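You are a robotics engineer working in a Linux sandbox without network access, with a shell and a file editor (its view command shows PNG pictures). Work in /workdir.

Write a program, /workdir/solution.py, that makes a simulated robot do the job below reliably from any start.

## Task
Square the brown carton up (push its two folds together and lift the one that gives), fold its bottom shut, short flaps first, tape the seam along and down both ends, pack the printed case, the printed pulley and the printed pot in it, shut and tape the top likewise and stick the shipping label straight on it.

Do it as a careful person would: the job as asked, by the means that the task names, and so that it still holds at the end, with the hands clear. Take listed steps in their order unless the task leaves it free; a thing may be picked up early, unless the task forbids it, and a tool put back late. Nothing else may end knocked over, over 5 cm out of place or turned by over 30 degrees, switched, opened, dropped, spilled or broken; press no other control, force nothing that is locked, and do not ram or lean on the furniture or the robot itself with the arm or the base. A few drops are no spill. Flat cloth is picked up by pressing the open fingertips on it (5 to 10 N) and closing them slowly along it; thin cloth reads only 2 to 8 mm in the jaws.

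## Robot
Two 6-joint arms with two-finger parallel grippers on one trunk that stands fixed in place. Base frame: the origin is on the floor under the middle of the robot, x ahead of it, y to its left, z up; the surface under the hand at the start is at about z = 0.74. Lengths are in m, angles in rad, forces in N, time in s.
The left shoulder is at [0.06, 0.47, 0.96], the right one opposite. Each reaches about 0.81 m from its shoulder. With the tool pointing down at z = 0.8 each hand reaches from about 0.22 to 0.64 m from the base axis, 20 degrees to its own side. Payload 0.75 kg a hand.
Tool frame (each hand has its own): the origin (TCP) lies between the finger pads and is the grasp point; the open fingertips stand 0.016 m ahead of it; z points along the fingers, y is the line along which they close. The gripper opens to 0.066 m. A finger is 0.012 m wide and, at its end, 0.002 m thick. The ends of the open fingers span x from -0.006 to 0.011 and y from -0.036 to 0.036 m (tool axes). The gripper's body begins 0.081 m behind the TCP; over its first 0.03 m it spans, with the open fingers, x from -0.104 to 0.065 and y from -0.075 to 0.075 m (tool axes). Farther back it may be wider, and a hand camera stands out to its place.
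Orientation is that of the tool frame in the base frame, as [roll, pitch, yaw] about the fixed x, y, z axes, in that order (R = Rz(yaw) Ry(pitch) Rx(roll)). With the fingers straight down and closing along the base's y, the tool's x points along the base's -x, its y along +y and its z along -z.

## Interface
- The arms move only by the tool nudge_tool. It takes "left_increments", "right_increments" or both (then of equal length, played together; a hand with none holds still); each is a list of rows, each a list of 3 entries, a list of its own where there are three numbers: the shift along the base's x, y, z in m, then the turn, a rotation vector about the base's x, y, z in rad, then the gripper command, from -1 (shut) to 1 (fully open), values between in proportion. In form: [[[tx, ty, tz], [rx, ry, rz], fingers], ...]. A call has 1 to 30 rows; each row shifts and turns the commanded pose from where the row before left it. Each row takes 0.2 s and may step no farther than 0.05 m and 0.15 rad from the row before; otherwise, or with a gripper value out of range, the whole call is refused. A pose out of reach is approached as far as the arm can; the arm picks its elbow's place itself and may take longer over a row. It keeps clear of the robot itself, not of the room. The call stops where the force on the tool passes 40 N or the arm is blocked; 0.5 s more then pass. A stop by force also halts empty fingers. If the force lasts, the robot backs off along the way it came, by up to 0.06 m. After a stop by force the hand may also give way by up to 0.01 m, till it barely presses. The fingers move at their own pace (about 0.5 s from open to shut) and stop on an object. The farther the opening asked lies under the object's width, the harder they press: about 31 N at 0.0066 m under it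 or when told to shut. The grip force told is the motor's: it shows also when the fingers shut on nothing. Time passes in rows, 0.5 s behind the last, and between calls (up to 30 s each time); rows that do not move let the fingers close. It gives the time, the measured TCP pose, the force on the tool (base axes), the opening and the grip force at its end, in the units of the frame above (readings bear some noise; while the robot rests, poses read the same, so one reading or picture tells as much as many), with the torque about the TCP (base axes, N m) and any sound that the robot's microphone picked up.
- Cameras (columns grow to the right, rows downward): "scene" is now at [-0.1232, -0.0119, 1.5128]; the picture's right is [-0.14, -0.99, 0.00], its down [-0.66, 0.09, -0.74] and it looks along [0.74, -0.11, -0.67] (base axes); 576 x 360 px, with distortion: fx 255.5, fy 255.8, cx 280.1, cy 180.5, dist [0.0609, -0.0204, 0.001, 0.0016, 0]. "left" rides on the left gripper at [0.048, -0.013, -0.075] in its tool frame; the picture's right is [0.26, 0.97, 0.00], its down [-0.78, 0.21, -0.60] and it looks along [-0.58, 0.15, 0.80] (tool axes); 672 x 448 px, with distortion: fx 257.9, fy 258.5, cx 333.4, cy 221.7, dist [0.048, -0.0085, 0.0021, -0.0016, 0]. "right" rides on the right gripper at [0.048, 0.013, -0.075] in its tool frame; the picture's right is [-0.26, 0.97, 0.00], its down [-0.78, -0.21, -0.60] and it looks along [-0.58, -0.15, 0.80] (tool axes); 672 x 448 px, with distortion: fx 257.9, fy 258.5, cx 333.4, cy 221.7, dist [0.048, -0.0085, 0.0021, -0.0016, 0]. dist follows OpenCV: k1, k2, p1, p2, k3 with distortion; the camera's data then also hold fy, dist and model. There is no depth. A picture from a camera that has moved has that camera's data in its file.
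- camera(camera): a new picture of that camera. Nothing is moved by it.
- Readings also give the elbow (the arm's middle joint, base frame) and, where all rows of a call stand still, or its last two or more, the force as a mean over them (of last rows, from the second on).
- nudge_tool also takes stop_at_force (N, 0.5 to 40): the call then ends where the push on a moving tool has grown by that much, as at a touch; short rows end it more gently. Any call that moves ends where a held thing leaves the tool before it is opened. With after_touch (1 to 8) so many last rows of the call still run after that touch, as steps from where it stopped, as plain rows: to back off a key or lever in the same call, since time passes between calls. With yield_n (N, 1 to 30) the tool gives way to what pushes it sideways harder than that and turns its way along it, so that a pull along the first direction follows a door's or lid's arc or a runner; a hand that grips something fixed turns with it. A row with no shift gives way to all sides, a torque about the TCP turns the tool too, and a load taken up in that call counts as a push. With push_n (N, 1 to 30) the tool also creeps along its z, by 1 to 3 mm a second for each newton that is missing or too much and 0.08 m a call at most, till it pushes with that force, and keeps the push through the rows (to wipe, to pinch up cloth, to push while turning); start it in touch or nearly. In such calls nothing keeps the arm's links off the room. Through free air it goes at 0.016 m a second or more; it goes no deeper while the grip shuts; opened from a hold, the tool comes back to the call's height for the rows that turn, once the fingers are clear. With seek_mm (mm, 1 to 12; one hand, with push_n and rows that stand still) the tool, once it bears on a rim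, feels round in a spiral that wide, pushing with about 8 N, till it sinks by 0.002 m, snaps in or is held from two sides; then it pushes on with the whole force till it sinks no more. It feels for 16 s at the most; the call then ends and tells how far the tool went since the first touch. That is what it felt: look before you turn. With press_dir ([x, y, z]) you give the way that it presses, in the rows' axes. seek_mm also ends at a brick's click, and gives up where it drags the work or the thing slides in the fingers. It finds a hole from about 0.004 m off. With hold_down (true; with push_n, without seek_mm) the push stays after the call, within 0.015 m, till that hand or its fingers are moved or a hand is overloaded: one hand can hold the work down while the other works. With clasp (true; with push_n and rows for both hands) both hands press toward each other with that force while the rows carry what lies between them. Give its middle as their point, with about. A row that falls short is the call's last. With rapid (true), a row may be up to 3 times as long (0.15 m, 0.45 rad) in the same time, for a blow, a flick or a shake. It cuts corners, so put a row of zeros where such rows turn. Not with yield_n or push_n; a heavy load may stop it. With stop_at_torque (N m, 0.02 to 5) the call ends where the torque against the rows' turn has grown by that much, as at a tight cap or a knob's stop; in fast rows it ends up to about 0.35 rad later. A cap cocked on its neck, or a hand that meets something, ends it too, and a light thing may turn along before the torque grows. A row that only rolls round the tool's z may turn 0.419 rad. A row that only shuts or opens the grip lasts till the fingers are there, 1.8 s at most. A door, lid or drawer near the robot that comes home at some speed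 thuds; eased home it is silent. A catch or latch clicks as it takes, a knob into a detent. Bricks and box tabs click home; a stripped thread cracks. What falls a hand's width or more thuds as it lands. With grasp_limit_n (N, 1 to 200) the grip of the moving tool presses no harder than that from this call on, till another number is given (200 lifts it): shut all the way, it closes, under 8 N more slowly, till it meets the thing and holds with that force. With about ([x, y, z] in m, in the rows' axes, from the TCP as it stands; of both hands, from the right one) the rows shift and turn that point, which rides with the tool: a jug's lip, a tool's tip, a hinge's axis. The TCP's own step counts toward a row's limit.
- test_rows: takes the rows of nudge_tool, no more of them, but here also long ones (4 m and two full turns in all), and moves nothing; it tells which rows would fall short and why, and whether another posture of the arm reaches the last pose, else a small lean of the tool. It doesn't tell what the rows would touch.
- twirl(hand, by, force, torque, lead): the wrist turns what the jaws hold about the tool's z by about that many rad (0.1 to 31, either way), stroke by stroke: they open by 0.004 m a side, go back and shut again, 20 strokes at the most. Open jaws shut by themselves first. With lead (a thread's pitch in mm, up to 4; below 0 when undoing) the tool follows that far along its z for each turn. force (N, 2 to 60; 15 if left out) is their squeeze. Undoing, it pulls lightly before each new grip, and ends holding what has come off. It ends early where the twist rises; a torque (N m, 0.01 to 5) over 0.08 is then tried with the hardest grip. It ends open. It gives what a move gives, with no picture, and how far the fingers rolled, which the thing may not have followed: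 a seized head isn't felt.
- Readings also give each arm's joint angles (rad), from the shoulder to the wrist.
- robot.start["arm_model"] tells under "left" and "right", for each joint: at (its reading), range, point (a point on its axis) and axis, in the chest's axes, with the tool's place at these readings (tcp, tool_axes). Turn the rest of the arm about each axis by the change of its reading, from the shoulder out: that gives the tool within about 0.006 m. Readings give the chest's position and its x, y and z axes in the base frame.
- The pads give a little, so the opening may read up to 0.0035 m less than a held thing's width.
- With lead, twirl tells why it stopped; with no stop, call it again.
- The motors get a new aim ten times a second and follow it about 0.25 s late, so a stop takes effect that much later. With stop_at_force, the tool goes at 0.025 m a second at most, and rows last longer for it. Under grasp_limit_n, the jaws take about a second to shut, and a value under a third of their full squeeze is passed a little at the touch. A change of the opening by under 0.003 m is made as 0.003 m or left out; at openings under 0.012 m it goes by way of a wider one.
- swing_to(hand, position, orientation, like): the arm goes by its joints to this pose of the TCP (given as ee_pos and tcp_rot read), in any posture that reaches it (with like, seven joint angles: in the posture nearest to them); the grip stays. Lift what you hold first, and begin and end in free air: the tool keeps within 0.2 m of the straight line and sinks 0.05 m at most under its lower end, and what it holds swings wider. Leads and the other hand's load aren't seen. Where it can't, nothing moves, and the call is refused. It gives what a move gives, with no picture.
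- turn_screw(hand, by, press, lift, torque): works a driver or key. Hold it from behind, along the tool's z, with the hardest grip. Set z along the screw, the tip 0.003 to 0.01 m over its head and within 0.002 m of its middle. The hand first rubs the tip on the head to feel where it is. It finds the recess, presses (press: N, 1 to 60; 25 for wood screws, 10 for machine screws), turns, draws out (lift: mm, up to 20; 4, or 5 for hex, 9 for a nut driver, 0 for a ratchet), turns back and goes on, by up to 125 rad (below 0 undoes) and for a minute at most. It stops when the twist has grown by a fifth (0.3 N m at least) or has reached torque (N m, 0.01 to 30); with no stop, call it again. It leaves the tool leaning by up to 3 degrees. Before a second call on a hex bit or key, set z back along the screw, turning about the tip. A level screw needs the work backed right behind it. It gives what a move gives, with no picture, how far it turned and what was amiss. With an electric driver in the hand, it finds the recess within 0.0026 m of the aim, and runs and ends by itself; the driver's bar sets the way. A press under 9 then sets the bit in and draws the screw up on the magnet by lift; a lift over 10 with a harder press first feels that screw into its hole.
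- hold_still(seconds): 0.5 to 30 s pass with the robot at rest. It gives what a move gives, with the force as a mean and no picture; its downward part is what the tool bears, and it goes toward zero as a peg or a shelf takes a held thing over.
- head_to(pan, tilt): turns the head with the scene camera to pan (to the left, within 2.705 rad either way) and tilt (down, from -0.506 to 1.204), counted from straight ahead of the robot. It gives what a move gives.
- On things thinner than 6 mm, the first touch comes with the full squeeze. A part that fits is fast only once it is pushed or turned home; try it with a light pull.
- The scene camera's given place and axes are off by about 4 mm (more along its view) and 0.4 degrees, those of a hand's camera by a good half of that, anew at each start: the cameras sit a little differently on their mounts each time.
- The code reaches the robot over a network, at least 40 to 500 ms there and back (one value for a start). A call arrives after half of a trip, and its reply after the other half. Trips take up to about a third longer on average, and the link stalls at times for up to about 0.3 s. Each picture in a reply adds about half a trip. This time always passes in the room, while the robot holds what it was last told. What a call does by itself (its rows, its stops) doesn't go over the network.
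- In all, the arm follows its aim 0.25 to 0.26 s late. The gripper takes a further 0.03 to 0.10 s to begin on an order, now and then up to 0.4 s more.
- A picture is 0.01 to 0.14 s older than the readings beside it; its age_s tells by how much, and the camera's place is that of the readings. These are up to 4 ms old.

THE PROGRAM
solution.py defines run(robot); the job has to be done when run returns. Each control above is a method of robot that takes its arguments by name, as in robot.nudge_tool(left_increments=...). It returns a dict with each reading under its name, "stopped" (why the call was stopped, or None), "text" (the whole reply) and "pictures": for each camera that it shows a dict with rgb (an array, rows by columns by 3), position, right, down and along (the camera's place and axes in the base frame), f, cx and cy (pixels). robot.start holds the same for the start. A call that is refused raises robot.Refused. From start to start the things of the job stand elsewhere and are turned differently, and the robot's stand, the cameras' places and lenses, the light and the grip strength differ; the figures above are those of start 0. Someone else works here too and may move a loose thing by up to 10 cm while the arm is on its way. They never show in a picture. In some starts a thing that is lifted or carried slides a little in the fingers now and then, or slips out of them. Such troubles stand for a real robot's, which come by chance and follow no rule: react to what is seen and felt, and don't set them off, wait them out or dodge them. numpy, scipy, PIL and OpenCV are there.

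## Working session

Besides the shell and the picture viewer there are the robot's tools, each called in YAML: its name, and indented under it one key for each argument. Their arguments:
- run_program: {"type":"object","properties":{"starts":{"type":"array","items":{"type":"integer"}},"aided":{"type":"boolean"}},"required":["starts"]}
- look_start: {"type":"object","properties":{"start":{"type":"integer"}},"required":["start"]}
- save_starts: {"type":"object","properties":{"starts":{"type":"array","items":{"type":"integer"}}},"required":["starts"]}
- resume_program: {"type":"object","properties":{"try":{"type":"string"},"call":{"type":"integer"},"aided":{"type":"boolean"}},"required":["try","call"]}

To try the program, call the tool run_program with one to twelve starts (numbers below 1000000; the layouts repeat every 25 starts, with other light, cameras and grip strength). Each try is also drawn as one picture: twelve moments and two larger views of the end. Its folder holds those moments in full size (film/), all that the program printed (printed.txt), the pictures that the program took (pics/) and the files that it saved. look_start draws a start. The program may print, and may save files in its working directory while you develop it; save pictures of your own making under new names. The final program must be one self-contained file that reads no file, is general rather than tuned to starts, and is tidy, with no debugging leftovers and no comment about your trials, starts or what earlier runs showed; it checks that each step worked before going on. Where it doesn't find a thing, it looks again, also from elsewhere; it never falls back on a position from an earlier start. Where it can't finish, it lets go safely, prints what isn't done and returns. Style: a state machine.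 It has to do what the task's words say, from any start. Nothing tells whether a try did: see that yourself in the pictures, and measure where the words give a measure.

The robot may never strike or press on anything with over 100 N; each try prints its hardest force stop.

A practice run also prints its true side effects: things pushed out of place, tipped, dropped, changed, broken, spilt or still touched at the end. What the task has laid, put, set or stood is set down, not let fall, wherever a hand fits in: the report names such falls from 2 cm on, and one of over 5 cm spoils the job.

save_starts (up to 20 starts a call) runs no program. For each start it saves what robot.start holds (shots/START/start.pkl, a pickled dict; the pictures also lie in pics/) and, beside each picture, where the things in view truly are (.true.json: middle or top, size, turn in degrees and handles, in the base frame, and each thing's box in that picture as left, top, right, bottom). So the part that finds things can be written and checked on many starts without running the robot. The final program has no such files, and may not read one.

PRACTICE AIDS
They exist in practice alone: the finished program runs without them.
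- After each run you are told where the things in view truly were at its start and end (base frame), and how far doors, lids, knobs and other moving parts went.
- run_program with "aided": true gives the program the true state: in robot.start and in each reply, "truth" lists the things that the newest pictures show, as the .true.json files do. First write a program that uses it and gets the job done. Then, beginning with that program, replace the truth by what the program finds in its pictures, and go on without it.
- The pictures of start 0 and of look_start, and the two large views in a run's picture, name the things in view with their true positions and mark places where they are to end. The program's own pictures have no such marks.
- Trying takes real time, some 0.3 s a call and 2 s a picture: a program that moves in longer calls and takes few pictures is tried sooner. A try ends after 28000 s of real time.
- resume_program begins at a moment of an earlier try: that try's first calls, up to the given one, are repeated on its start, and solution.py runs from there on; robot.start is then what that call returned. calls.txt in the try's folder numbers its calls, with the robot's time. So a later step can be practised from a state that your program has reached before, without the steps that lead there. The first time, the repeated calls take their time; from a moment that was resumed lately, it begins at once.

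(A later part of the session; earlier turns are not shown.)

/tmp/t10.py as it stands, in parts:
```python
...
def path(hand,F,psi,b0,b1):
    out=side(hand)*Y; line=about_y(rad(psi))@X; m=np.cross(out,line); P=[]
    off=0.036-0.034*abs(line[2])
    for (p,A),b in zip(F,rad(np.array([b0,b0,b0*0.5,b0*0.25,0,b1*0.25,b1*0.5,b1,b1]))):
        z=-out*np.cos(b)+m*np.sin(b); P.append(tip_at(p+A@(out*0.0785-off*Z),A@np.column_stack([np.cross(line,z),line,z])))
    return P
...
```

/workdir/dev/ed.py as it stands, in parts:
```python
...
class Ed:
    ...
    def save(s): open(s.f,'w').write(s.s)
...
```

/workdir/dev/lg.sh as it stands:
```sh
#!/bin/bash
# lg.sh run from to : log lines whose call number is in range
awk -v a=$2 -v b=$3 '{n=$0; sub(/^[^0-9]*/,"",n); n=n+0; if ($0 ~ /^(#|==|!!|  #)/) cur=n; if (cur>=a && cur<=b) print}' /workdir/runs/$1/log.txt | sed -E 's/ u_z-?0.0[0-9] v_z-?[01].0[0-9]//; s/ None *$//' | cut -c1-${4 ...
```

run_program:
  starts: [200,214,205,206]
  aided: true

```text
start 200: the program ran to its end; ended at 881 s after 565 calls; force stops 0; side effects: none; picture: runs/148_start200/film.png
truly, at the start (base frame, m): brown carton middle [0.429, -0.052, 0.742], turned -85.0 degrees; printed case middle [0.451, 0.306, 0.763], turned -117.0 degrees; brown carton inside top [0.385, -0.055, 0.818], turned -85.0 degrees; printed pulley middle [0.53, 0.253, 0.764], turned -123.0 degrees; printed pot middle [0.609, 0.201, 0.769], turned -123.0 degrees; shipping label middle [0.61, -0.303, 0.815], turned -103.0 degrees; brown carton front bottom flap middle [0.341, -0.059, 0.742], turned to 0.0 degrees (shut 90.0, open 0.0); brown carton left bottom flap middle [0.342, -0.023, 0.748], turned to 0.0 degrees (shut 90.0, open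 0.0); brown carton back bottom flap middle [0.353, -0.208, 0.751], turned to 0.0 degrees (shut 90.0, open 0.0); brown carton left wall middle [0.426, -0.017, 0.748], turned to 2.0 degrees (shut 90.0, open 0.0); brown carton back wall middle [0.441, -0.201, 0.751], turned to 178.0 degrees (shut 90.0, open 0.0); brown carton left top flap middle [0.511, -0.01, 0.748], turned to 0.0 degrees (shut 90.0, open 0.0); brown carton front top flap middle [0.518, -0.044, 0.742], turned to 0.0 degrees (shut 90.0, open 0.0); brown carton back top flap middle [0.53, -0.194, 0.751], turned to 0.0 degrees (shut 90.0, open 0.0); parts board middle [0.53, 0.253, 0.744], turned -123.0 degrees; label feeder middle [0.636, -0.309, 0.777], turned -103.0 degrees
truly, at the end (base frame, m): brown carton middle [0.356, -0.122, 0.792], turned 148.0 degrees; shipping label middle [0.358, -0.066, 0.845], turned -122.0 degrees; red tape gun middle [0.493, -0.505, 0.769], turned -1.0 degrees
truly, parts that move: brown carton front bottom flap turns from 90 (shut) to 0 (open) degrees: 0 at the start, -3.2 to 90.4 on the way, 90 at the end; brown carton left bottom flap turns from 90 (shut) to 0 (open) degrees: 0 at the start, 0 to 172 on the way, 89.7 at the end; brown carton back bottom flap turns from 90 (shut) to 0 (open) degrees: 0 at the start, -8 to 90.4 on the way, 90.1 at the end; brown carton left wall turns from 90 (shut) to 0 (open) degrees: 2 at the start, 2 to 135 on the way, 87.4 at the end; brown carton back wall turns from 90 (shut) to 0 (open) degrees: 178 at the start, 45 to 178 on the way, 92.6 at the end; brown carton left top flap turns from 90 (shut) to 0 (open) degrees: 0 at the start, 0 to 172 on the way, 90.5 at the end; brown carton front top flap turns from 90 (shut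) to 0 (open) degrees: 0 at the start, -0.6 to 90.4 on the way, 90.3 at the end; brown carton back top flap turns from 90 (shut) to 0 (open) degrees: 0 at the start, -0.7 to 90.4 on the way, 90.2 at the end
END None

start 214: the program ran to its end; ended at 919 s after 577 calls; force stops 1, the hardest at 40 N; side effects: printed case was let fall 2 cm into its place; picture: runs/148_start214/film.png
truly, at the start (base frame, m): brown carton middle [0.499, 0.013, 0.742], turned -101.0 degrees; printed case middle [0.545, 0.396, 0.763], turned 150.0 degrees; brown carton inside top [0.455, 0.022, 0.818], turned -101.0 degrees; printed pulley middle [0.489, 0.32, 0.764], turned 144.0 degrees; printed pot middle [0.433, 0.243, 0.769], turned 144.0 degrees; shipping label middle [0.654, -0.265, 0.815], turned -90.0 degrees; parts board middle [0.489, 0.32, 0.744], turned 144.0 degrees; brown carton back bottom flap middle [0.383, -0.117, 0.751], turned to 0.0 degrees (shut 90.0, open 0.0); brown carton back wall middle [0.47, -0.134, 0.751], turned to 178.0 degrees (shut 90.0, open 0.0); brown carton front bottom flap middle [0.412, 0.03, 0.742], turned to 0.0 degrees (shut 90.0, open 0.0); brown carton left bottom flap middle [0.422, 0.064, 0.748], turned to 0.0 degrees (shut 90.0, open 0.0); brown carton left wall middle [0.506, 0.048, 0.748], turned to 2.0 degrees (shut 90.0, open 0.0); brown carton back top flap middle [0.557, -0.151, 0.751], turned to 0.0 degrees (shut 90.0, open 0.0); brown carton front top flap middle [0.586, -0.004, 0.742], turned to 0.0 degrees (shut 90.0, open 0.0); brown carton left top flap middle [0.589, 0.032, 0.748], turned to 0.0 degrees (shut 90.0, open 0.0)
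truly, at the end (base frame, m): brown carton middle [0.38, -0.15, 0.792], turned 147.0 degrees; shipping label middle [0.393, -0.1, 0.845], turned -123.0 degrees; red tape gun middle [0.505, -0.433, 0.769], turned -7.0 degrees
truly, parts that move: brown carton back bottom flap turns from 90 (shut) to 0 (open) degrees: 0 at the start, -3.7 to 90.9 on the way, 90.1 at the end; brown carton back wall turns from 90 (shut) to 0 (open) degrees: 178 at the start, 45 to 178 on the way, 90.8 at the end; brown carton front bottom flap turns from 90 (shut) to 0 (open) degrees: 0 at the start, -1.7 to 90.9 on the way, 90 at the end; brown carton left bottom flap turns from 90 (shut) to 0 (open) degrees: 0 at the start, 0 to 172 on the way, 89.9 at the end; brown carton left wall turns from 90 (shut) to 0 (open) degrees: 2 at the start, 2 to 135 on the way, 89.2 at the end; brown carton back top flap turns from 90 (shut) to 0 (open) degrees: 0 at the start, -1.4 to 91 on the way, 90.7 at the end; brown carton front top flap turns from 90 (shut) to 0 (open) degrees: 0 at the start, -2.9 to 90.8 on the way, 90.7 at the end; brown carton left top flap turns from 90 (shut) to 0 (open) degrees: 0 at the start, 0 to 172 on the way, 98.2 at the end
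!! FAILED 56 open_up an arm was stopped: stopped in row 2 (right hand): the force on the tool passed its limit at 40 N (the readings are from after the stop); t
END None

start 205: the program ran to its end; ended at 1014 s after 566 calls; force stops 1, the hardest at 40 N; side effects: none; picture: runs/148_start205/film.png
truly, at the start (base frame, m): brown carton middle [0.377, 0.071, 0.742], turned -113.0 degrees; printed case middle [0.564, 0.456, 0.763], turned 137.0 degrees; brown carton inside top [0.335, 0.088, 0.818], turned -113.0 degrees; printed pulley middle [0.493, 0.394, 0.764], turned 131.0 degrees; printed pot middle [0.422, 0.331, 0.769], turned 131.0 degrees; shipping label middle [0.565, -0.132, 0.815], turned -97.0 degrees; brown carton back wall middle [0.318, -0.067, 0.751], turned to 178.0 degrees (shut 90.0, open 0.0); brown carton back top flap middle [0.4, -0.102, 0.751], turned to 0.0 degrees (shut 90.0, open 0.0); brown carton back bottom flap middle [0.237, -0.033, 0.751], turned to 0.0 degrees (shut 90.0, open 0.0); brown carton left wall middle [0.39, 0.103, 0.748], turned to 2.0 degrees (shut 90.0, open 0.0); brown carton front top flap middle [0.458, 0.036, 0.742], turned to 0.0 degrees (shut 90.0, open 0.0); brown carton left top flap middle [0.469, 0.07, 0.748], turned to 0.0 degrees (shut 90.0, open 0.0); brown carton front bottom flap middle [0.295, 0.105, 0.742], turned to 0.0 degrees (shut 90.0, open 0.0); brown carton left bottom flap middle [0.312, 0.136, 0.748], turned to 0.0 degrees (shut 90.0, open 0.0); parts board middle [0.493, 0.394, 0.744], turned 131.0 degrees; label feeder middle [0.591, -0.136, 0.777], turned -97.0 degrees
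truly, at the end (base frame, m): brown carton middle [0.371, -0.044, 0.792], turned 151.0 degrees; shipping label middle [0.372, 0.004, 0.845], turned -120.0 degrees; red tape gun middle [0.458, -0.332, 0.769], turned 31.0 degrees
truly, parts that move: brown carton back wall turns from 90 (shut) to 0 (open) degrees: 178 at the start, 45 to 178 on the way, 92.1 at the end; brown carton back top flap turns from 90 (shut) to 0 (open) degrees: 0 at the start, -0.4 to 90.5 on the way, 90.3 at the end; brown carton back bottom flap turns from 90 (shut) to 0 (open) degrees: 0 at the start, -4.3 to 90.7 on the way, 90.1 at the end; brown carton left wall turns from 90 (shut) to 0 (open) degrees: 2 at the start, 2 to 135 on the way, 87.9 at the end; brown carton front top flap turns from 90 (shut) to 0 (open) degrees: 0 at the start, -1.8 to 90.6 on the way, 90.5 at the end; brown carton left top flap turns from 90 (shut) to 0 (open) degrees: 0 at the start, 0 to 172 on the way, 96.6 at the end; brown carton front bottom flap turns from 90 (shut) to 0 (open) degrees: 0 at the start, -2.7 to 90.9 on the way, 90.2 at the end; brown carton left bottom flap turns from 90 (shut) to 0 (open) degrees: 0 at the start, 0 to 172 on the way, 89.9 at the end
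END None

start 206: the program ran to its end; ended at 1364 s after 937 calls; force stops 0; side effects: carton back top is still touched; picture: runs/148_start206/film.png
truly, at the start (base frame, m): brown carton middle [0.372, -0.018, 0.742], turned 6.0 degrees; printed case middle [0.364, 0.386, 0.763], turned -105.0 degrees; brown carton inside top [0.377, -0.062, 0.818], turned 6.0 degrees; printed pulley middle [0.452, 0.352, 0.764], turned -111.0 degrees; printed pot middle [0.541, 0.318, 0.769], turned -111.0 degrees; shipping label middle [0.616, -0.233, 0.815], turned -81.0 degrees; brown carton left bottom flap middle [0.346, -0.106, 0.748], turned to 0.0 degrees (shut 90.0, open 0.0); brown carton front bottom flap middle [0.381, -0.106, 0.742], turned to 0.0 degrees (shut 90.0, open 0.0); brown carton left wall middle [0.337, -0.021, 0.748], turned to 2.0 degrees (shut 90.0, open 0.0); parts board middle [0.452, 0.352, 0.744], turned -111.0 degrees; brown carton left top flap middle [0.329, 0.064, 0.748], turned to 0.0 degrees (shut 90.0, open 0.0); brown carton back bottom flap middle [0.53, -0.091, 0.751], turned to 0.0 degrees (shut 90.0, open 0.0); brown carton front top flap middle [0.364, 0.071, 0.742], turned to 0.0 degrees (shut 90.0, open 0.0); brown carton back wall middle [0.521, -0.003, 0.751], turned to 178.0 degrees (shut 90.0, open 0.0); brown carton back top flap middle [0.513, 0.086, 0.751], turned to 0.0 degrees (shut 90.0, open 0.0); label feeder middle [0.642, -0.228, 0.777], turned -81.0 degrees
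truly, at the end (base frame, m): brown carton middle [0.392, -0.138, 0.792], turned 151.0 degrees; shipping label middle [0.616, -0.233, 0.815], turned -81.0 degrees; brown carton right top flap middle [0.363, -0.032, 0.838], turned to 91.1 degrees (shut 90.0, open 0.0); brown carton right wall middle [0.329, -0.015, 0.792], turned to 87.7 degrees (shut 90.0, open 0.0); brown carton back top flap middle [0.443, -0.034, 0.843], turned to 90.4 degrees (shut 90.0, open 0.0); brown carton front top flap middle [0.41, -0.105, 0.843], turned to 89.9 degrees (shut 90.0, open 0.0); brown carton back wall middle [0.462, -0.001, 0.792], turned to 92.3 degrees (shut 90.0, open 0.0); brown carton left top flap middle [0.49, -0.107, 0.839], turned to 90.5 degrees (shut 90.0, open 0.0); brown carton left wall middle [0.524, -0.124, 0.792], turned to 87.7 degrees (shut 90.0, open 0.0); label feeder middle [0.642, -0.229, 0.777], turned -81.0 degrees; parts board middle [0.452, 0.352, 0.744], turned -111.0 degrees; red tape gun middle [0.477, -0.476, 0.769], turned 16.0 degrees
truly, parts that move: brown carton left bottom flap turns from 90 (shut) to 0 (open) degrees: 0 at the start, 0 to 172 on the way, 89.7 at the end; brown carton front bottom flap turns from 90 (shut) to 0 (open) degrees: 0 at the start, -2.2 to 90.5 on the way, 90.1 at the end; brown carton left wall turns from 90 (shut) to 0 (open) degrees: 2 at the start, 2 to 135 on the way, 87.7 at the end; brown carton left top flap turns from 90 (shut) to 0 (open) degrees: 0 at the start, 0 to 172 on the way, 90.5 at the end; brown carton back bottom flap turns from 90 (shut) to 0 (open) degrees: 0 at the start, -7.6 to 90.4 on the way, 90.1 at the end; brown carton front top flap turns from 90 (shut) to 0 (open) degrees: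 0 at the start, -0.7 to 90.4 on the way, 89.9 at the end; brown carton back wall turns from 90 (shut) to 0 (open) degrees: 178 at the start, 45 to 178 on the way, 92.3 at the end; brown carton back top flap turns from 90 (shut) to 0 (open) degrees: 0 at the start, -1.6 to 90.4 on the way, 90.4 at the end
GIVE UP take_gun
END None
```

```bash
cd /workdir; grep -h " tape \[" runs/148_start206/log.txt | cut -c1-150; grep -h "STOP" runs/148_start*/log.txt; grep "^==" runs/148_start206/log.txt | tail -42 | tr '\n' ' ' | sed 's/== //g'; echo; for r in 200 214 205; do grep -h " tape \[" runs/148_start$r/log.txt | cut -c1-110; done; grep -n "def tape_on" -A16 src/*.py
```

```text
#248 tape [-1  0  0  3  4  1] 0.168 22 [14 15 14 14 13 12] 
#383 tape [-4 -2 -2 -3] 0.168 22 [13 14 14 14] 
#519 tape [1 5 6 7] 0.17 22 [14 14 13 13] 
#787 tape [ 11 -11  -9  -6  -3  -5] 0.153 22 [13 14 12 11 11 12] 
#920 tape [ 13  -8 -11  -9] 0.166 22 [13 13 12 11] 
  #496 STOP right q [ 1.76  1.02  0.72 -1.14  1.43  0.49] tcp [123 150 929] F [  4. -20.  -6.] push [0. 0. 0.] load 4.5 again 2
  #56 STOP right q [ 0.37  0.58  1.87  0.68  0.58 -1.59] tcp [ 453 -244  766] F [-3. -1.  5.] push [0. 0. 0.] load 0.0 again 2
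#329 t=502 tape_second_half #361 t=542 put_gun #377 t=571 check_tape #383 t=582 fold_long #402 t=612 take_gun #421 t=646 aim_gun #426 t=650 tape_first_half #465 t=684 tape_second_half #497 t=724 put_gun #513 t=754 check_tape #519 t=765 turn_over #550 t=808 place_open #550 t=808 seek_part #551 t=808 pick_part #563 t=826 put_part #570 t=838 check_part #574 t=846 seek_part #575 t=846 pick_part #586 t=860 put_part #593 t=875 check_part #597 t=883 seek_part #598 t=883 pick_part #611 t=898 put_part #618 t=910 check_part #622 t=918 place_open #635 t=941 fold_short #650 t=969 fold_long #669 t=998 take_gun #689 t=1033 aim_gun #694 t=1037 tape_first_half #733 t=1071 tape_second_half #765 t=1110 put_gun #781 t=1140 check_tape #787 t=1152 fold_long #805 t=1182 take_gun #825 t=1218 aim_gun #830 t=1221 tape_first_half #866 t=1253 tape_second_half #898 t=1292 put_gun #914 t=1322 check_tape #920 t=1334 fold_long #937 t=1364 take_gun 
#256 tape [12 14 14 14 15 14] 0.18 21 [14 14 12 11 13 12] 
#523 tape [12 12 11 12 13  8] 0.177 21 [11 11 11 10  9  9] 
#259 tape [16 15 15 15 14 13] 0.177 21 [17 15 14 14 14 13]  T:[372 -73 867] y-35 s90 u_z0.00 v_z-1.00 B?/96/91
#540 tape [15 14 13 13 11 12] 0.185 17 [18 16 16 15 16 16] 
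#236 tape [9 8 8 8 6 8] 0.164 21 [16 16 14 13 14 14]  T:[355 -56 866] y-28 s90 u_z0.00 v_z-1.00 B?/96/90/?
#523 tape [11 11 11 10 10  9] 0.159 19 [7 7 6 6 6 6] 
src/e_things.py:161:def tape_on(view, points, across):
src/e_things.py-162-    """For each point, how much more the card looks like tape there than to both sides of it."""
src/e_things.py-163-    tints = tint(view.sample(points[:, None] + np.arange(-0.06, 0.0601, 0.004)[:, None] * across))
src/e_things.py-164-    return np.median(tints[:, 12:19], 1) - np.median(np.hstack([tints[:, :5], tints[:, -5:]]), 1)
src/e_things.py-165-
src/e_things.py-166-
src/e_things.py-167-def find_seam(view, carton):
src/e_things.py-168-    """The shut carton, put right sideways and in its bearing by the dark line between its flaps, or the tape on it."""
src/e_things.py-169-    along, step = np.arange(-0.11, 0.07, 0.003), 0.0005
src/e_things.py-170-    rgb = view.sample(carton.lid + along[:, None, None] * carton.u + step * np.arange(-120, 121)[:, None] * carton.n)
src/e_things.py-171-    shade = np.log(rgb.astype(np.float32).sum(2) + 20)
src/e_things.py-172-    line = np.clip(np.minimum(np.roll(shade, 6, 1), np.roll(shade, -6, 1)) - shade, 0, 0.4)
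src/e_things.py-173-    tints = ndimage.uniform_filter1d(tint(rgb), 12, axis=1)
src/e_things.py-174-    strip = sum(np.clip(np.roll(tints, 40 * way, 1) - np.roll(tints, 53 * way, 1), 0, 0.1) for way in (1, -1))
src/e_things.py-175-    marks = line + strip
src/e_things.py-176-    score, aside, slope = max(
src/e_things.py-177-        (marks[np.arange(len(along)), np.rint(120 + (aside + slope * along) / step).astype(int)].mean(), aside, slope)
```

```bash
cd /workdir; python3 - <<'E'
from PIL import Image,ImageDraw
import glob,os
fs=[]
for n in (248,383,519,787,920):
    c=[f for f in glob.glob('runs/148_start206/*_r.png') if n-8<=int(os.path.basename(f)[:3])<=n]; fs+=c[-1:]
fs+=[f'runs/147_start206/pics/{n}_right.png' for n in (276,524,658,786,916)]
S=Image.new('RGB',(5*256,512))
for i,f in enumerate(fs):
    im=Image.open(f).crop((226,10,446,230)).resize((256,256),Image.LANCZOS); ImageDraw.Draw(im).text((3,3),f[-22:],fill='yellow'); S.paste(im,(i%5*256,i//5*256))
S.save('/tmp/a.png')
E
awk '/== #216|== #19[0-9]|== #18[0-9]/{p=1} 1' runs/148_start206/log.txt | grep -n "tape_first_half" | head; dev/lg.sh 148_start206 150 175 150; echo; dev/lg.sh 148_start206 690 712 150
```

```text
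72:== #154 t=283 tape_first_half
173:== #291 t=468 tape_first_half
271:== #426 t=650 tape_first_half
437:== #694 t=1037 tape_first_half
538:== #830 t=1221 tape_first_half
#150 [-150   35] at[-147    0   43] lack[-2  0 -5] st0 true[-147  -29   41] lean9 side1 yaw-2 piv50 M-0.06 w21.8
#151 [-150   35] at[-146    3   38] lack[-5 -2 -7] st0 true[-145  -27   37] lean8 side1 yaw-1 piv50 M0.37 w21.8
#152 sight [  0 -32   5] 1.62 0.637
#153 [-150   35] at[-151   -1   36] lack[-4 -2 -7] st0 true[-150   -1   30] lean8 side-0 yaw-0 piv50 M0.22 w21.8
#154 sight [0 1 1] -0.541 0.632
== #154 t=283 tape_first_half
#155 [-148  -36] at[-150    1  -35] lack[-3 -2 -8] st0 true[-147    2  -42] lean-0 side0 yaw-2 piv50 M0.17 w21.8
#156 [-148  -36] at[-149    1  -36] lack[-3 -2 -8] st0 true[-147    2  -44] lean-0 side0 yaw-2 piv50 M0.24 w21.8
#157 [-145  -36] at[-145    0  -43] lack[-3 -2 -4] st0 true[-143    7  -50] lean-0 side0 yaw-7 piv51 M0.29 w21.8
#158 [-142  -36] at[-141    0  -39] lack[-3 -3 -2] st0 true[-139    4  -46] lean-1 side0 yaw-3 piv51 M0.01 w21.8
#159 [-139  -36] at[-138   -4  -40] lack[-3  0  0] st0 true[-138    0  -48] lean-0 side1 yaw-4 piv50 M-0.02 w21.8
#160 [-136  -36] at[-136   -1  -36] lack[-4  0  0] st0 true[-135    0  -44] lean-1 side1 yaw-1 piv50 M-0.05 w21.8
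#161 [-133  -36] at[-134    1  -34] lack[-3 -1 -1] st0 true[-130    0  -41] lean-1 side1 yaw1 piv50 M0.12 w21.8
#162 [-130  -36] at[-131    0  -35] lack[-2 -1 -1] st0 true[-129    0  -42] lean-1 side1 yaw-0 piv50 M0.18 w21.8
#163 [-127  -36] at[-131    0  -36] lack[ 0 -1 -1] st0 true[-129    0  -43] lean-0 side1 yaw-1 piv50 M0.07 w21.8
#164 [-124  -36] at[-131   -2  -37] lack[ 4  1 -1] st0 true[-130   -5  -44] lean1 side1 yaw2 piv50 M-0.15 w21.8
#165 [-121  -36] at[-128   -2  -37] lack[ 9  2 -1] st0 true[-128   -2  -44] lean1 side1 yaw1 piv50 M-0.34 w21.8
#166 [-118  -36] at[-125   -2  -35] lack[13  3 -1] st0 true[-128   -1  -43] lean3 side1 yaw0 piv50 M-0.44 w21.9
#167 [-115  -36] at[-119   -1  -36] lack[15  4 -1] st0 true[-128    5  -45] lean5 side-0 yaw-3 piv51 rip M-0.57 w22.4
#168 [-115  -43] at[-118    0  -42] lack[17  4 -2] st0 true[-128    6  -52] lean6 side0 yaw-4 piv51 M-0.80 w22.4
#169 [-115  -30] at[-116   -1  -32] lack[18  4  0] st0 true[-130    1  -42] lean6 side1 yaw-1 piv50 M-0.98 w22.4
#170 [-115  -20] at[-116    0  -16] lack[18  4 -2] st0 true[-128    5  -26] lean6 side-0 yaw-3 piv50 rip M-0.88 w22.4
#171 [-115  -10] at[-116   -1   -9] lack[19  5 -3] st0 true[-129    4  -18] lean7 side-0 yaw-2 piv51 rip M-0.93 w22.4
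#172 [-115    0] at[-116   -1    2] lack[19  5 -4] st0 true[-128    4   -7] lean7 side-0 yaw-2 piv50 M-0.97 w22.6
#173 [-115   10] at[-112    2   11] lack[17  4 -5] st0 true[-125    4    2] lean7 side0 yaw0 piv50 rip M-0.83 w22.6
#174 [-115   20] at[-101    4   23] lack[ 8  2 -7] st0 true[-113    6   13] lean5 side-0 yaw-1 piv50 M-0.25 w22.6
#175 [-100   20] at[-90   4  21] lack[ 3 -1 -7] st0 true[-87  16  13] lean1 side-2 yaw-5 piv52 M0.31 w21.8

#690 [-150   35] at[-148    3   42] lack[-1 -2 -4] st0 true[-147  -32   45] lean8 side2 yaw-0 piv50 M-0.08 w21.8
#691 [-150   35] at[-149    3   39] lack[-1 -3 -6] st0 true[-147  -31   42] lean8 side2 yaw-0 piv50 M0.32 w21.8
#692 sight [  0 -35   7] 2.7 0.664
#693 [-150   35] at[-150    1   38] lack[-1 -4 -8] st0 true[-148    3   35] lean8 side-1 yaw-2 piv49 M0.25 w21.8
#694 sight [0 2 2] -1.08 0.642
== #694 t=1037 tape_first_half
#695 [-148  -36] at[-148   -1  -38] lack[-1 -3 -6] st0 true[-147    2  -45] lean-0 side-0 yaw-4 piv50 M0.11 w21.8
#696 [-148  -36] at[-150    0  -37] lack[ 0 -3 -6] st0 true[-146    0  -43] lean-1 side-0 yaw-0 piv50 M-0.06 w21.8
#697 [-145  -36] at[-143   -2  -42] lack[-1 -2 -2] st0 true[-139   -2  -48] lean-2 side1 yaw-1 piv49 M0.15 w21.8
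#698 [-142  -36] at[-140   -2  -41] lack[-2 -1  0] st0 true[-136   -2  -46] lean-2 side1 yaw-1 piv50 M-0.03 w21.8
#699 [-139  -36] at[-140    0  -36] lack[-2 -1  0] st0 true[-134    0  -42] lean-2 side1 yaw-1 piv50 M-0.04 w21.8
#700 [-136  -36] at[-137    0  -37] lack[-1 -1  1] st0 true[-135    1  -44] lean-1 side1 yaw-2 piv50 M0.20 w21.8
#701 [-133  -36] at[-134    1  -36] lack[-1 -1  1] st0 true[-130    2  -42] lean-1 side1 yaw-2 piv50 M0.26 w21.8
#702 [-130  -36] at[-133    0  -34] lack[ 1 -1  0] st0 true[-130   -2  -41] lean-0 side1 yaw3 piv49 M0.20 w21.8
#703 [-127  -36] at[-132    0  -35] lack[ 5 -1  0] st0 true[-128   -3  -41] lean-0 side1 yaw3 piv49 M-0.02 w21.8
#704 [-124  -36] at[-131   -1  -35] lack[ 9  0 -1] st0 true[-128   -1  -41] lean1 side1 yaw-2 piv49 M-0.24 w21.8
#705 [-121  -36] at[-129   -1  -36] lack[13  0 -1] st0 true[-129   -2  -42] lean2 side1 yaw2 piv50 M-0.41 w21.8
#706 [-118  -36] at[-125   -1  -35] lack[18  1 -1] st0 true[-128   -1  -43] lean4 side1 yaw0 piv49 rip M-0.61 w21.9
#707 [-121  -43] at[-124    1  -40] lack[19  0 -3] st0 true[-128    4  -47] lean4 side0 yaw-0 piv50 M-0.68 w22.1
#708 [-121  -30] at[-122   -2  -34] lack[20  1 -1] st0 true[-129   -1  -42] lean5 side1 yaw1 piv49 M-0.83 w22.3
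#709 [-121  -20] at[-121   -1  -22] lack[20  1  1] st0 true[-129   -1  -30] lean5 side1 yaw2 piv50 rip M-0.92 w22.3
#710 [-121  -10] at[-120    0  -11] lack[19  1  1] st0 true[-129    0  -18] lean5 side1 yaw2 piv49 rip M-0.91 w22.3
#711 [-121    0] at[-120   -1   -1] lack[18  2  2] st0 true[-128    1   -9] lean5 side1 yaw0 piv49 M-0.90 w22.3
#712 [-121   10] at[-113    2   14] lack[13  1 -1] st0 true[-121    0    7] lean4 side1 yaw2 piv49 M-0.43 w22.3
```

View /tmp/a.png

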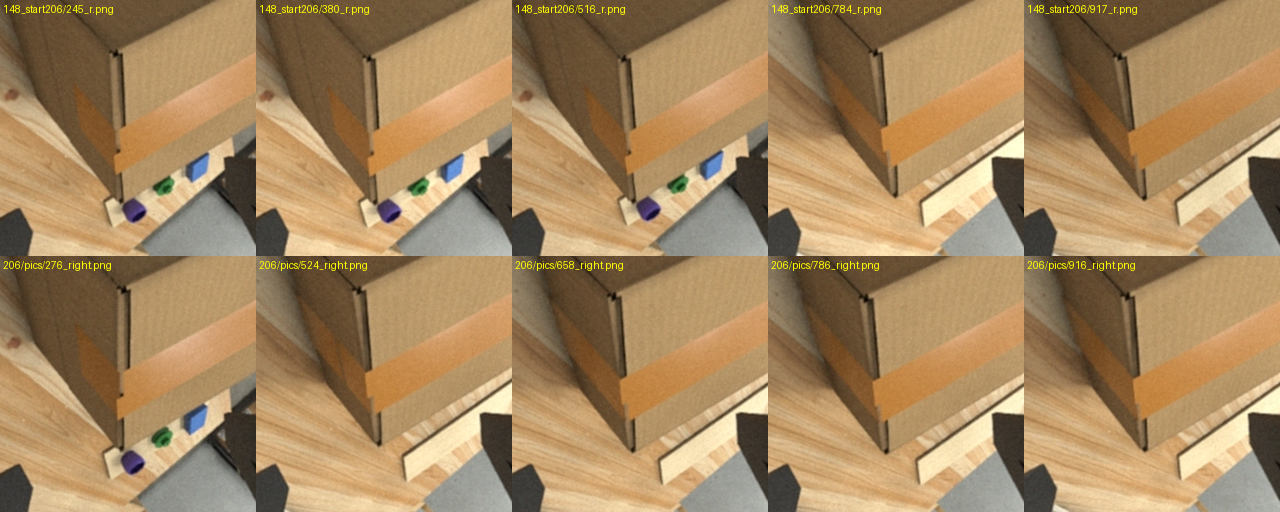

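```bash
cd /workdir; cat dev/off.py; grep -n "^def locate" -A42 src/*.py | cut -d- -f2- | cut -c1-170; grep -l " tape \[" runs/1[2-4]*/log.txt | wc -l
```

```text
import glob,pickle,sys,time,os
for f in sorted(glob.glob('/workdir/src/*.py')): exec(compile(open(f).read(),f,'exec'))
np.set_printoptions(precision=2,suppress=True,linewidth=200)
def mm(v): return (1e3*np.asarray(v)).round(1)
MODEL=pickle.load(open('/workdir/shots/0/start.pkl','rb'))['arm_model']
def mkarms():
    A={h:Arm(h,MODEL[h],vec(0,0,0.96)) for h in HANDS}
    for a in A.values(): a.goal=a.q=np.zeros(6)
    return A
def loadview(f,arms=None):
    d=pickle.load(open(f,'rb')); v=View(d['pic'],d.get('gains',1.0)); v.T=d['T']; v.truth={t['name'].replace('brown carton ',''):t for t in d['truth'] or []}; v.file=f; v.reply=d['r']
    h={'l':'left','r':'right','s':'scene'}[f[-5]]
    if h!='scene':
        a=(arms or mkarms())[h]; v.joints=np.array(d['r'][h+'_joint angles'])[Arm.JOINTS]*a.signs
    if 'pose' in d: v.p,v.R=d['pose']
    return h,v
def hsv(v): return cv2.cvtColor(v.rgb,cv2.COLOR_RGB2HSV)
def true_carton(T,seen=None):
    """centre, R, shear"""
    S={k:v for k,v in T.items() if seen is None or k in seen}
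    th=S['left wall']['now'] if 'left wall' in S else 180-S['back wall']['now'] if 'back wall' in S else S['right wall']['now'] if 'right wall' in S else 90
    e=vec(np.cos(rad(th)),0,np.sin(rad(th))); P=[];Q=[];D=[];E=[]; f=-0.075*e
    M={'front':(f,0.0505,-X),'back':(f+0.15*e,0.0505,X),'left':(f+0.075*e-0.11*X,0.0465,e),'right':(f+0.075*e+0.11*X,0.0465,-e)}
    for s_,(p,hv,ax) in M.items():
        for n,sg in (('bottom',-1),('top',1)):
            t=S.get(f'{s_} {n} flap')
            if t: P.append(p+sg*hv*Y); Q.append(t['pivot']); D.append(-sg*ax); E.append(t['axis'])
    if len(P)<2: return None
    for n in ('left wall','back wall'):
        if n in S: D.append(-Y); E.append(S[n]['axis'])
    P,Q,D,E=map(np.array,(P,Q,D,E))
    R=Rotation.align_vectors(np.vstack([Q-Q.mean(0),0.05*E]),np.vstack([P-P.mean(0),0.05*D]))[0].as_matrix()
    return Q.mean(0)-R@P.mean(0),R,th
def overlay(v,c,scale=3,box=None,im=None):
    pts,_=c.edges(0.006); pts=pts[~c.hides(pts,v.p)]
    if im is None: im=cv2.resize(v.rgb,None,fx=scale,fy=scale,interpolation=cv2.INTER_CUBIC)
    for p in (v.project(pts)+0.5)*scale-0.5: cv2.circle(im,(int(round(p[0])),int(round(p[1]))),1,(0,255,255),-1)
    return im if box is None else im[box[1]*scale:box[3]*scale,box[0]*scale:box[2]*scale]
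class FakeRobot:
    start=pickle.load(open('/workdir/shots/0/start.pkl','rb'))
def layout_job(k):
    L=pickle.load(open('/workdir/dev/L.pkl','rb'))[k]; T=L['T']; j=Job(FakeRobot()); c,R,th=true_carton(T)
    j.carton=Carton(c,bearing(R[:,0]),0,2); j.room.front,back=L['lim']; j.room.put("leaflet", vec(back + 0.1, 0, 0), 0, (0.2, 1.2), 1.0)
    g=L['gun'] or (vec(0.42,-0.34,0.769),0.0)
    if 'red tape gun' in T: g=vec(*T['red tape gun']['centre']),rad(T['red tape gun']['yaw'])
    t=T['shipping label']; G=globals(); old=G['find_gun'],G['find_part'],G['find_feeder']
    G['find_gun']=lambda v:g; G['find_part']=lambda v,n,f=0.749:(vec(*T['printed '+n]['centre'][:2],f),rad(T['printed '+n]['yaw'])); G['find_feeder']=lambda v:(vec(*t['centre']),rad(t['yaw']+90),1)
    j.note_things(None); G['find_gun'],G['find_part'],G['find_feeder']=old
    for h in HANDS: j.body.arms[h].goal=j.body.arms[h].resting()
    return j
def undump(o):
    if isinstance(o,tuple) and len(o)==3 and isinstance(o[0],str) and o[0]=='obj':
        x=object.__new__(globals()[o[1]]); x.__dict__.update(undump(o[2])); return x
    if isinstance(o,dict): return {k:undump(v) for k,v in o.items()}
    if isinstance(o,(list,tuple)): return type(o)(undump(v) for v in o)
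    return o
def ckjob(run,n):
    state,n,T,d=pickle.load(open(f'/workdir/runs/{run}/ck_{n}.pkl','rb')); j=undump(d); j.T=T; return j
def true_gun(G):
    c=vec(*G['centre']); d=vec(*G['handles'][0])-c
    R1=Rotation.align_vectors([unit(d),0.01*unit(np.cross(d,Z+0.1*X))],[unit([-0.094,-0.016,0]),0.01*Y])[0].as_matrix()
    C=Rotation.from_rotvec(np.outer(rad(np.arange(-180,180,0.5)),unit(d))).as_matrix()@R1
    e=np.abs(deg(np.arccos(np.clip(C[:,2,2],-1,1)))-G['tilt'])+np.abs(deg(wrap(np.arctan2(C[:,1,0],C[:,0,0])-rad(G['yaw']))))*np.hypot(C[:,0,0],C[:,1,0])*2
    return c,C[e.argmin()],e.min()
src/d_carton.py:134:def locate(views, guess, reach=0.03, swing=10, shears=(0,)):
135-    """As search, but finely; and the shear may differ from the guess by one of these angles."""
136-    if reach > 0.05:
137-        guess, reach, swing = search(views, guess, reach, swing, 0.006, 0.02)[0], 0.015, 6
138-    rough = strongest(search(views, guess.but(shear=guess.shear + s), reach, swing) for s in shears)[0]
139-    return strongest(search(views, rough.but(shear=rough.shear + s), 0.003, 1.5, 0.001)
140-                     for s in ((-3, -1.5, 0, 1.5, 3) if len(shears) > 1 else (0,)))
141-
142-
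143-def likeness(old, new, carton):
144-    """How alike two pictures from one place are along the carton's edges, where the robot does not hide them."""
145-    points = carton.edges(0.004)[0]
146-    points = points[~carton.hides(points, old.p)] + grid(np.zeros(3), X, Y, (0.009, 0.009), 0.003).reshape(-1, 1, 3)
147-    a, b = (view.sample(points, view.slope).reshape(-1, 3) for view in (old, new))
148-    seen = np.minimum(a[:, 2], b[:, 2]) > 0.99
149-    a, b = (slope[seen, :2] / (norm(slope[seen, :2], axis=1, keepdims=True) + 0.08) for slope in (a, b))
150-    return (a * b).sum() / (norm(a) * norm(b) + 1e-9)
151-
152-
153-def flat_cartons(view):
154-    """Where the flat carton may lie, either way round: at or near a plain brown oblong on the grained table."""
155-    step = 0.005
156-    points = grid(vec(0.48, 0, TABLE + 0.01), X, Y, (0.8, 1.1), step)
157-    shade = np.log(view.sample(points).astype(np.float32) + 8)
158-    grain = np.abs(cv2.Laplacian(shade[..., 2], cv2.CV_32F))
159-    brown = (shade[..., 0] - shade[..., 2] > 0.3) & (shade[..., 0] > np.log(80))
160-    tint = shade[..., 0] - 2 * shade[..., 2]
161-    likely = brown * (np.clip(1 - grain / 0.06, 0, 1) + np.clip((tint - np.median(tint[brown])) / 0.2, -1, 1))
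162-    cells, best = grid(np.zeros(3), X, Y, (0.505, 0.505), step) + step / 2, (-np.inf,)
163-    for yaw in np.arange(0, np.pi, rad(3)):
164-        outside = (np.abs(cells @ about_z(yaw)) - (0.185, 0.126, 1)).max(2)
165-        scores = cv2.filter2D(likely, -1, 1.0 * (outside < 0) - 0.7 * (np.abs(outside - 0.015) < 0.015),
166-                              borderType=cv2.BORDER_CONSTANT)
167-        if scores.max() > best[0]:
168-            best = scores.max(), points.reshape(-1, 3)[scores.argmax()], yaw
169-    return [locate([view], Carton(best[1], yaw, 0, 2), reach, swing)
170-            for yaw in (best[2] - np.pi, best[2]) for reach, swing in ((0.03, 8), (0.22, 25))]
45
```

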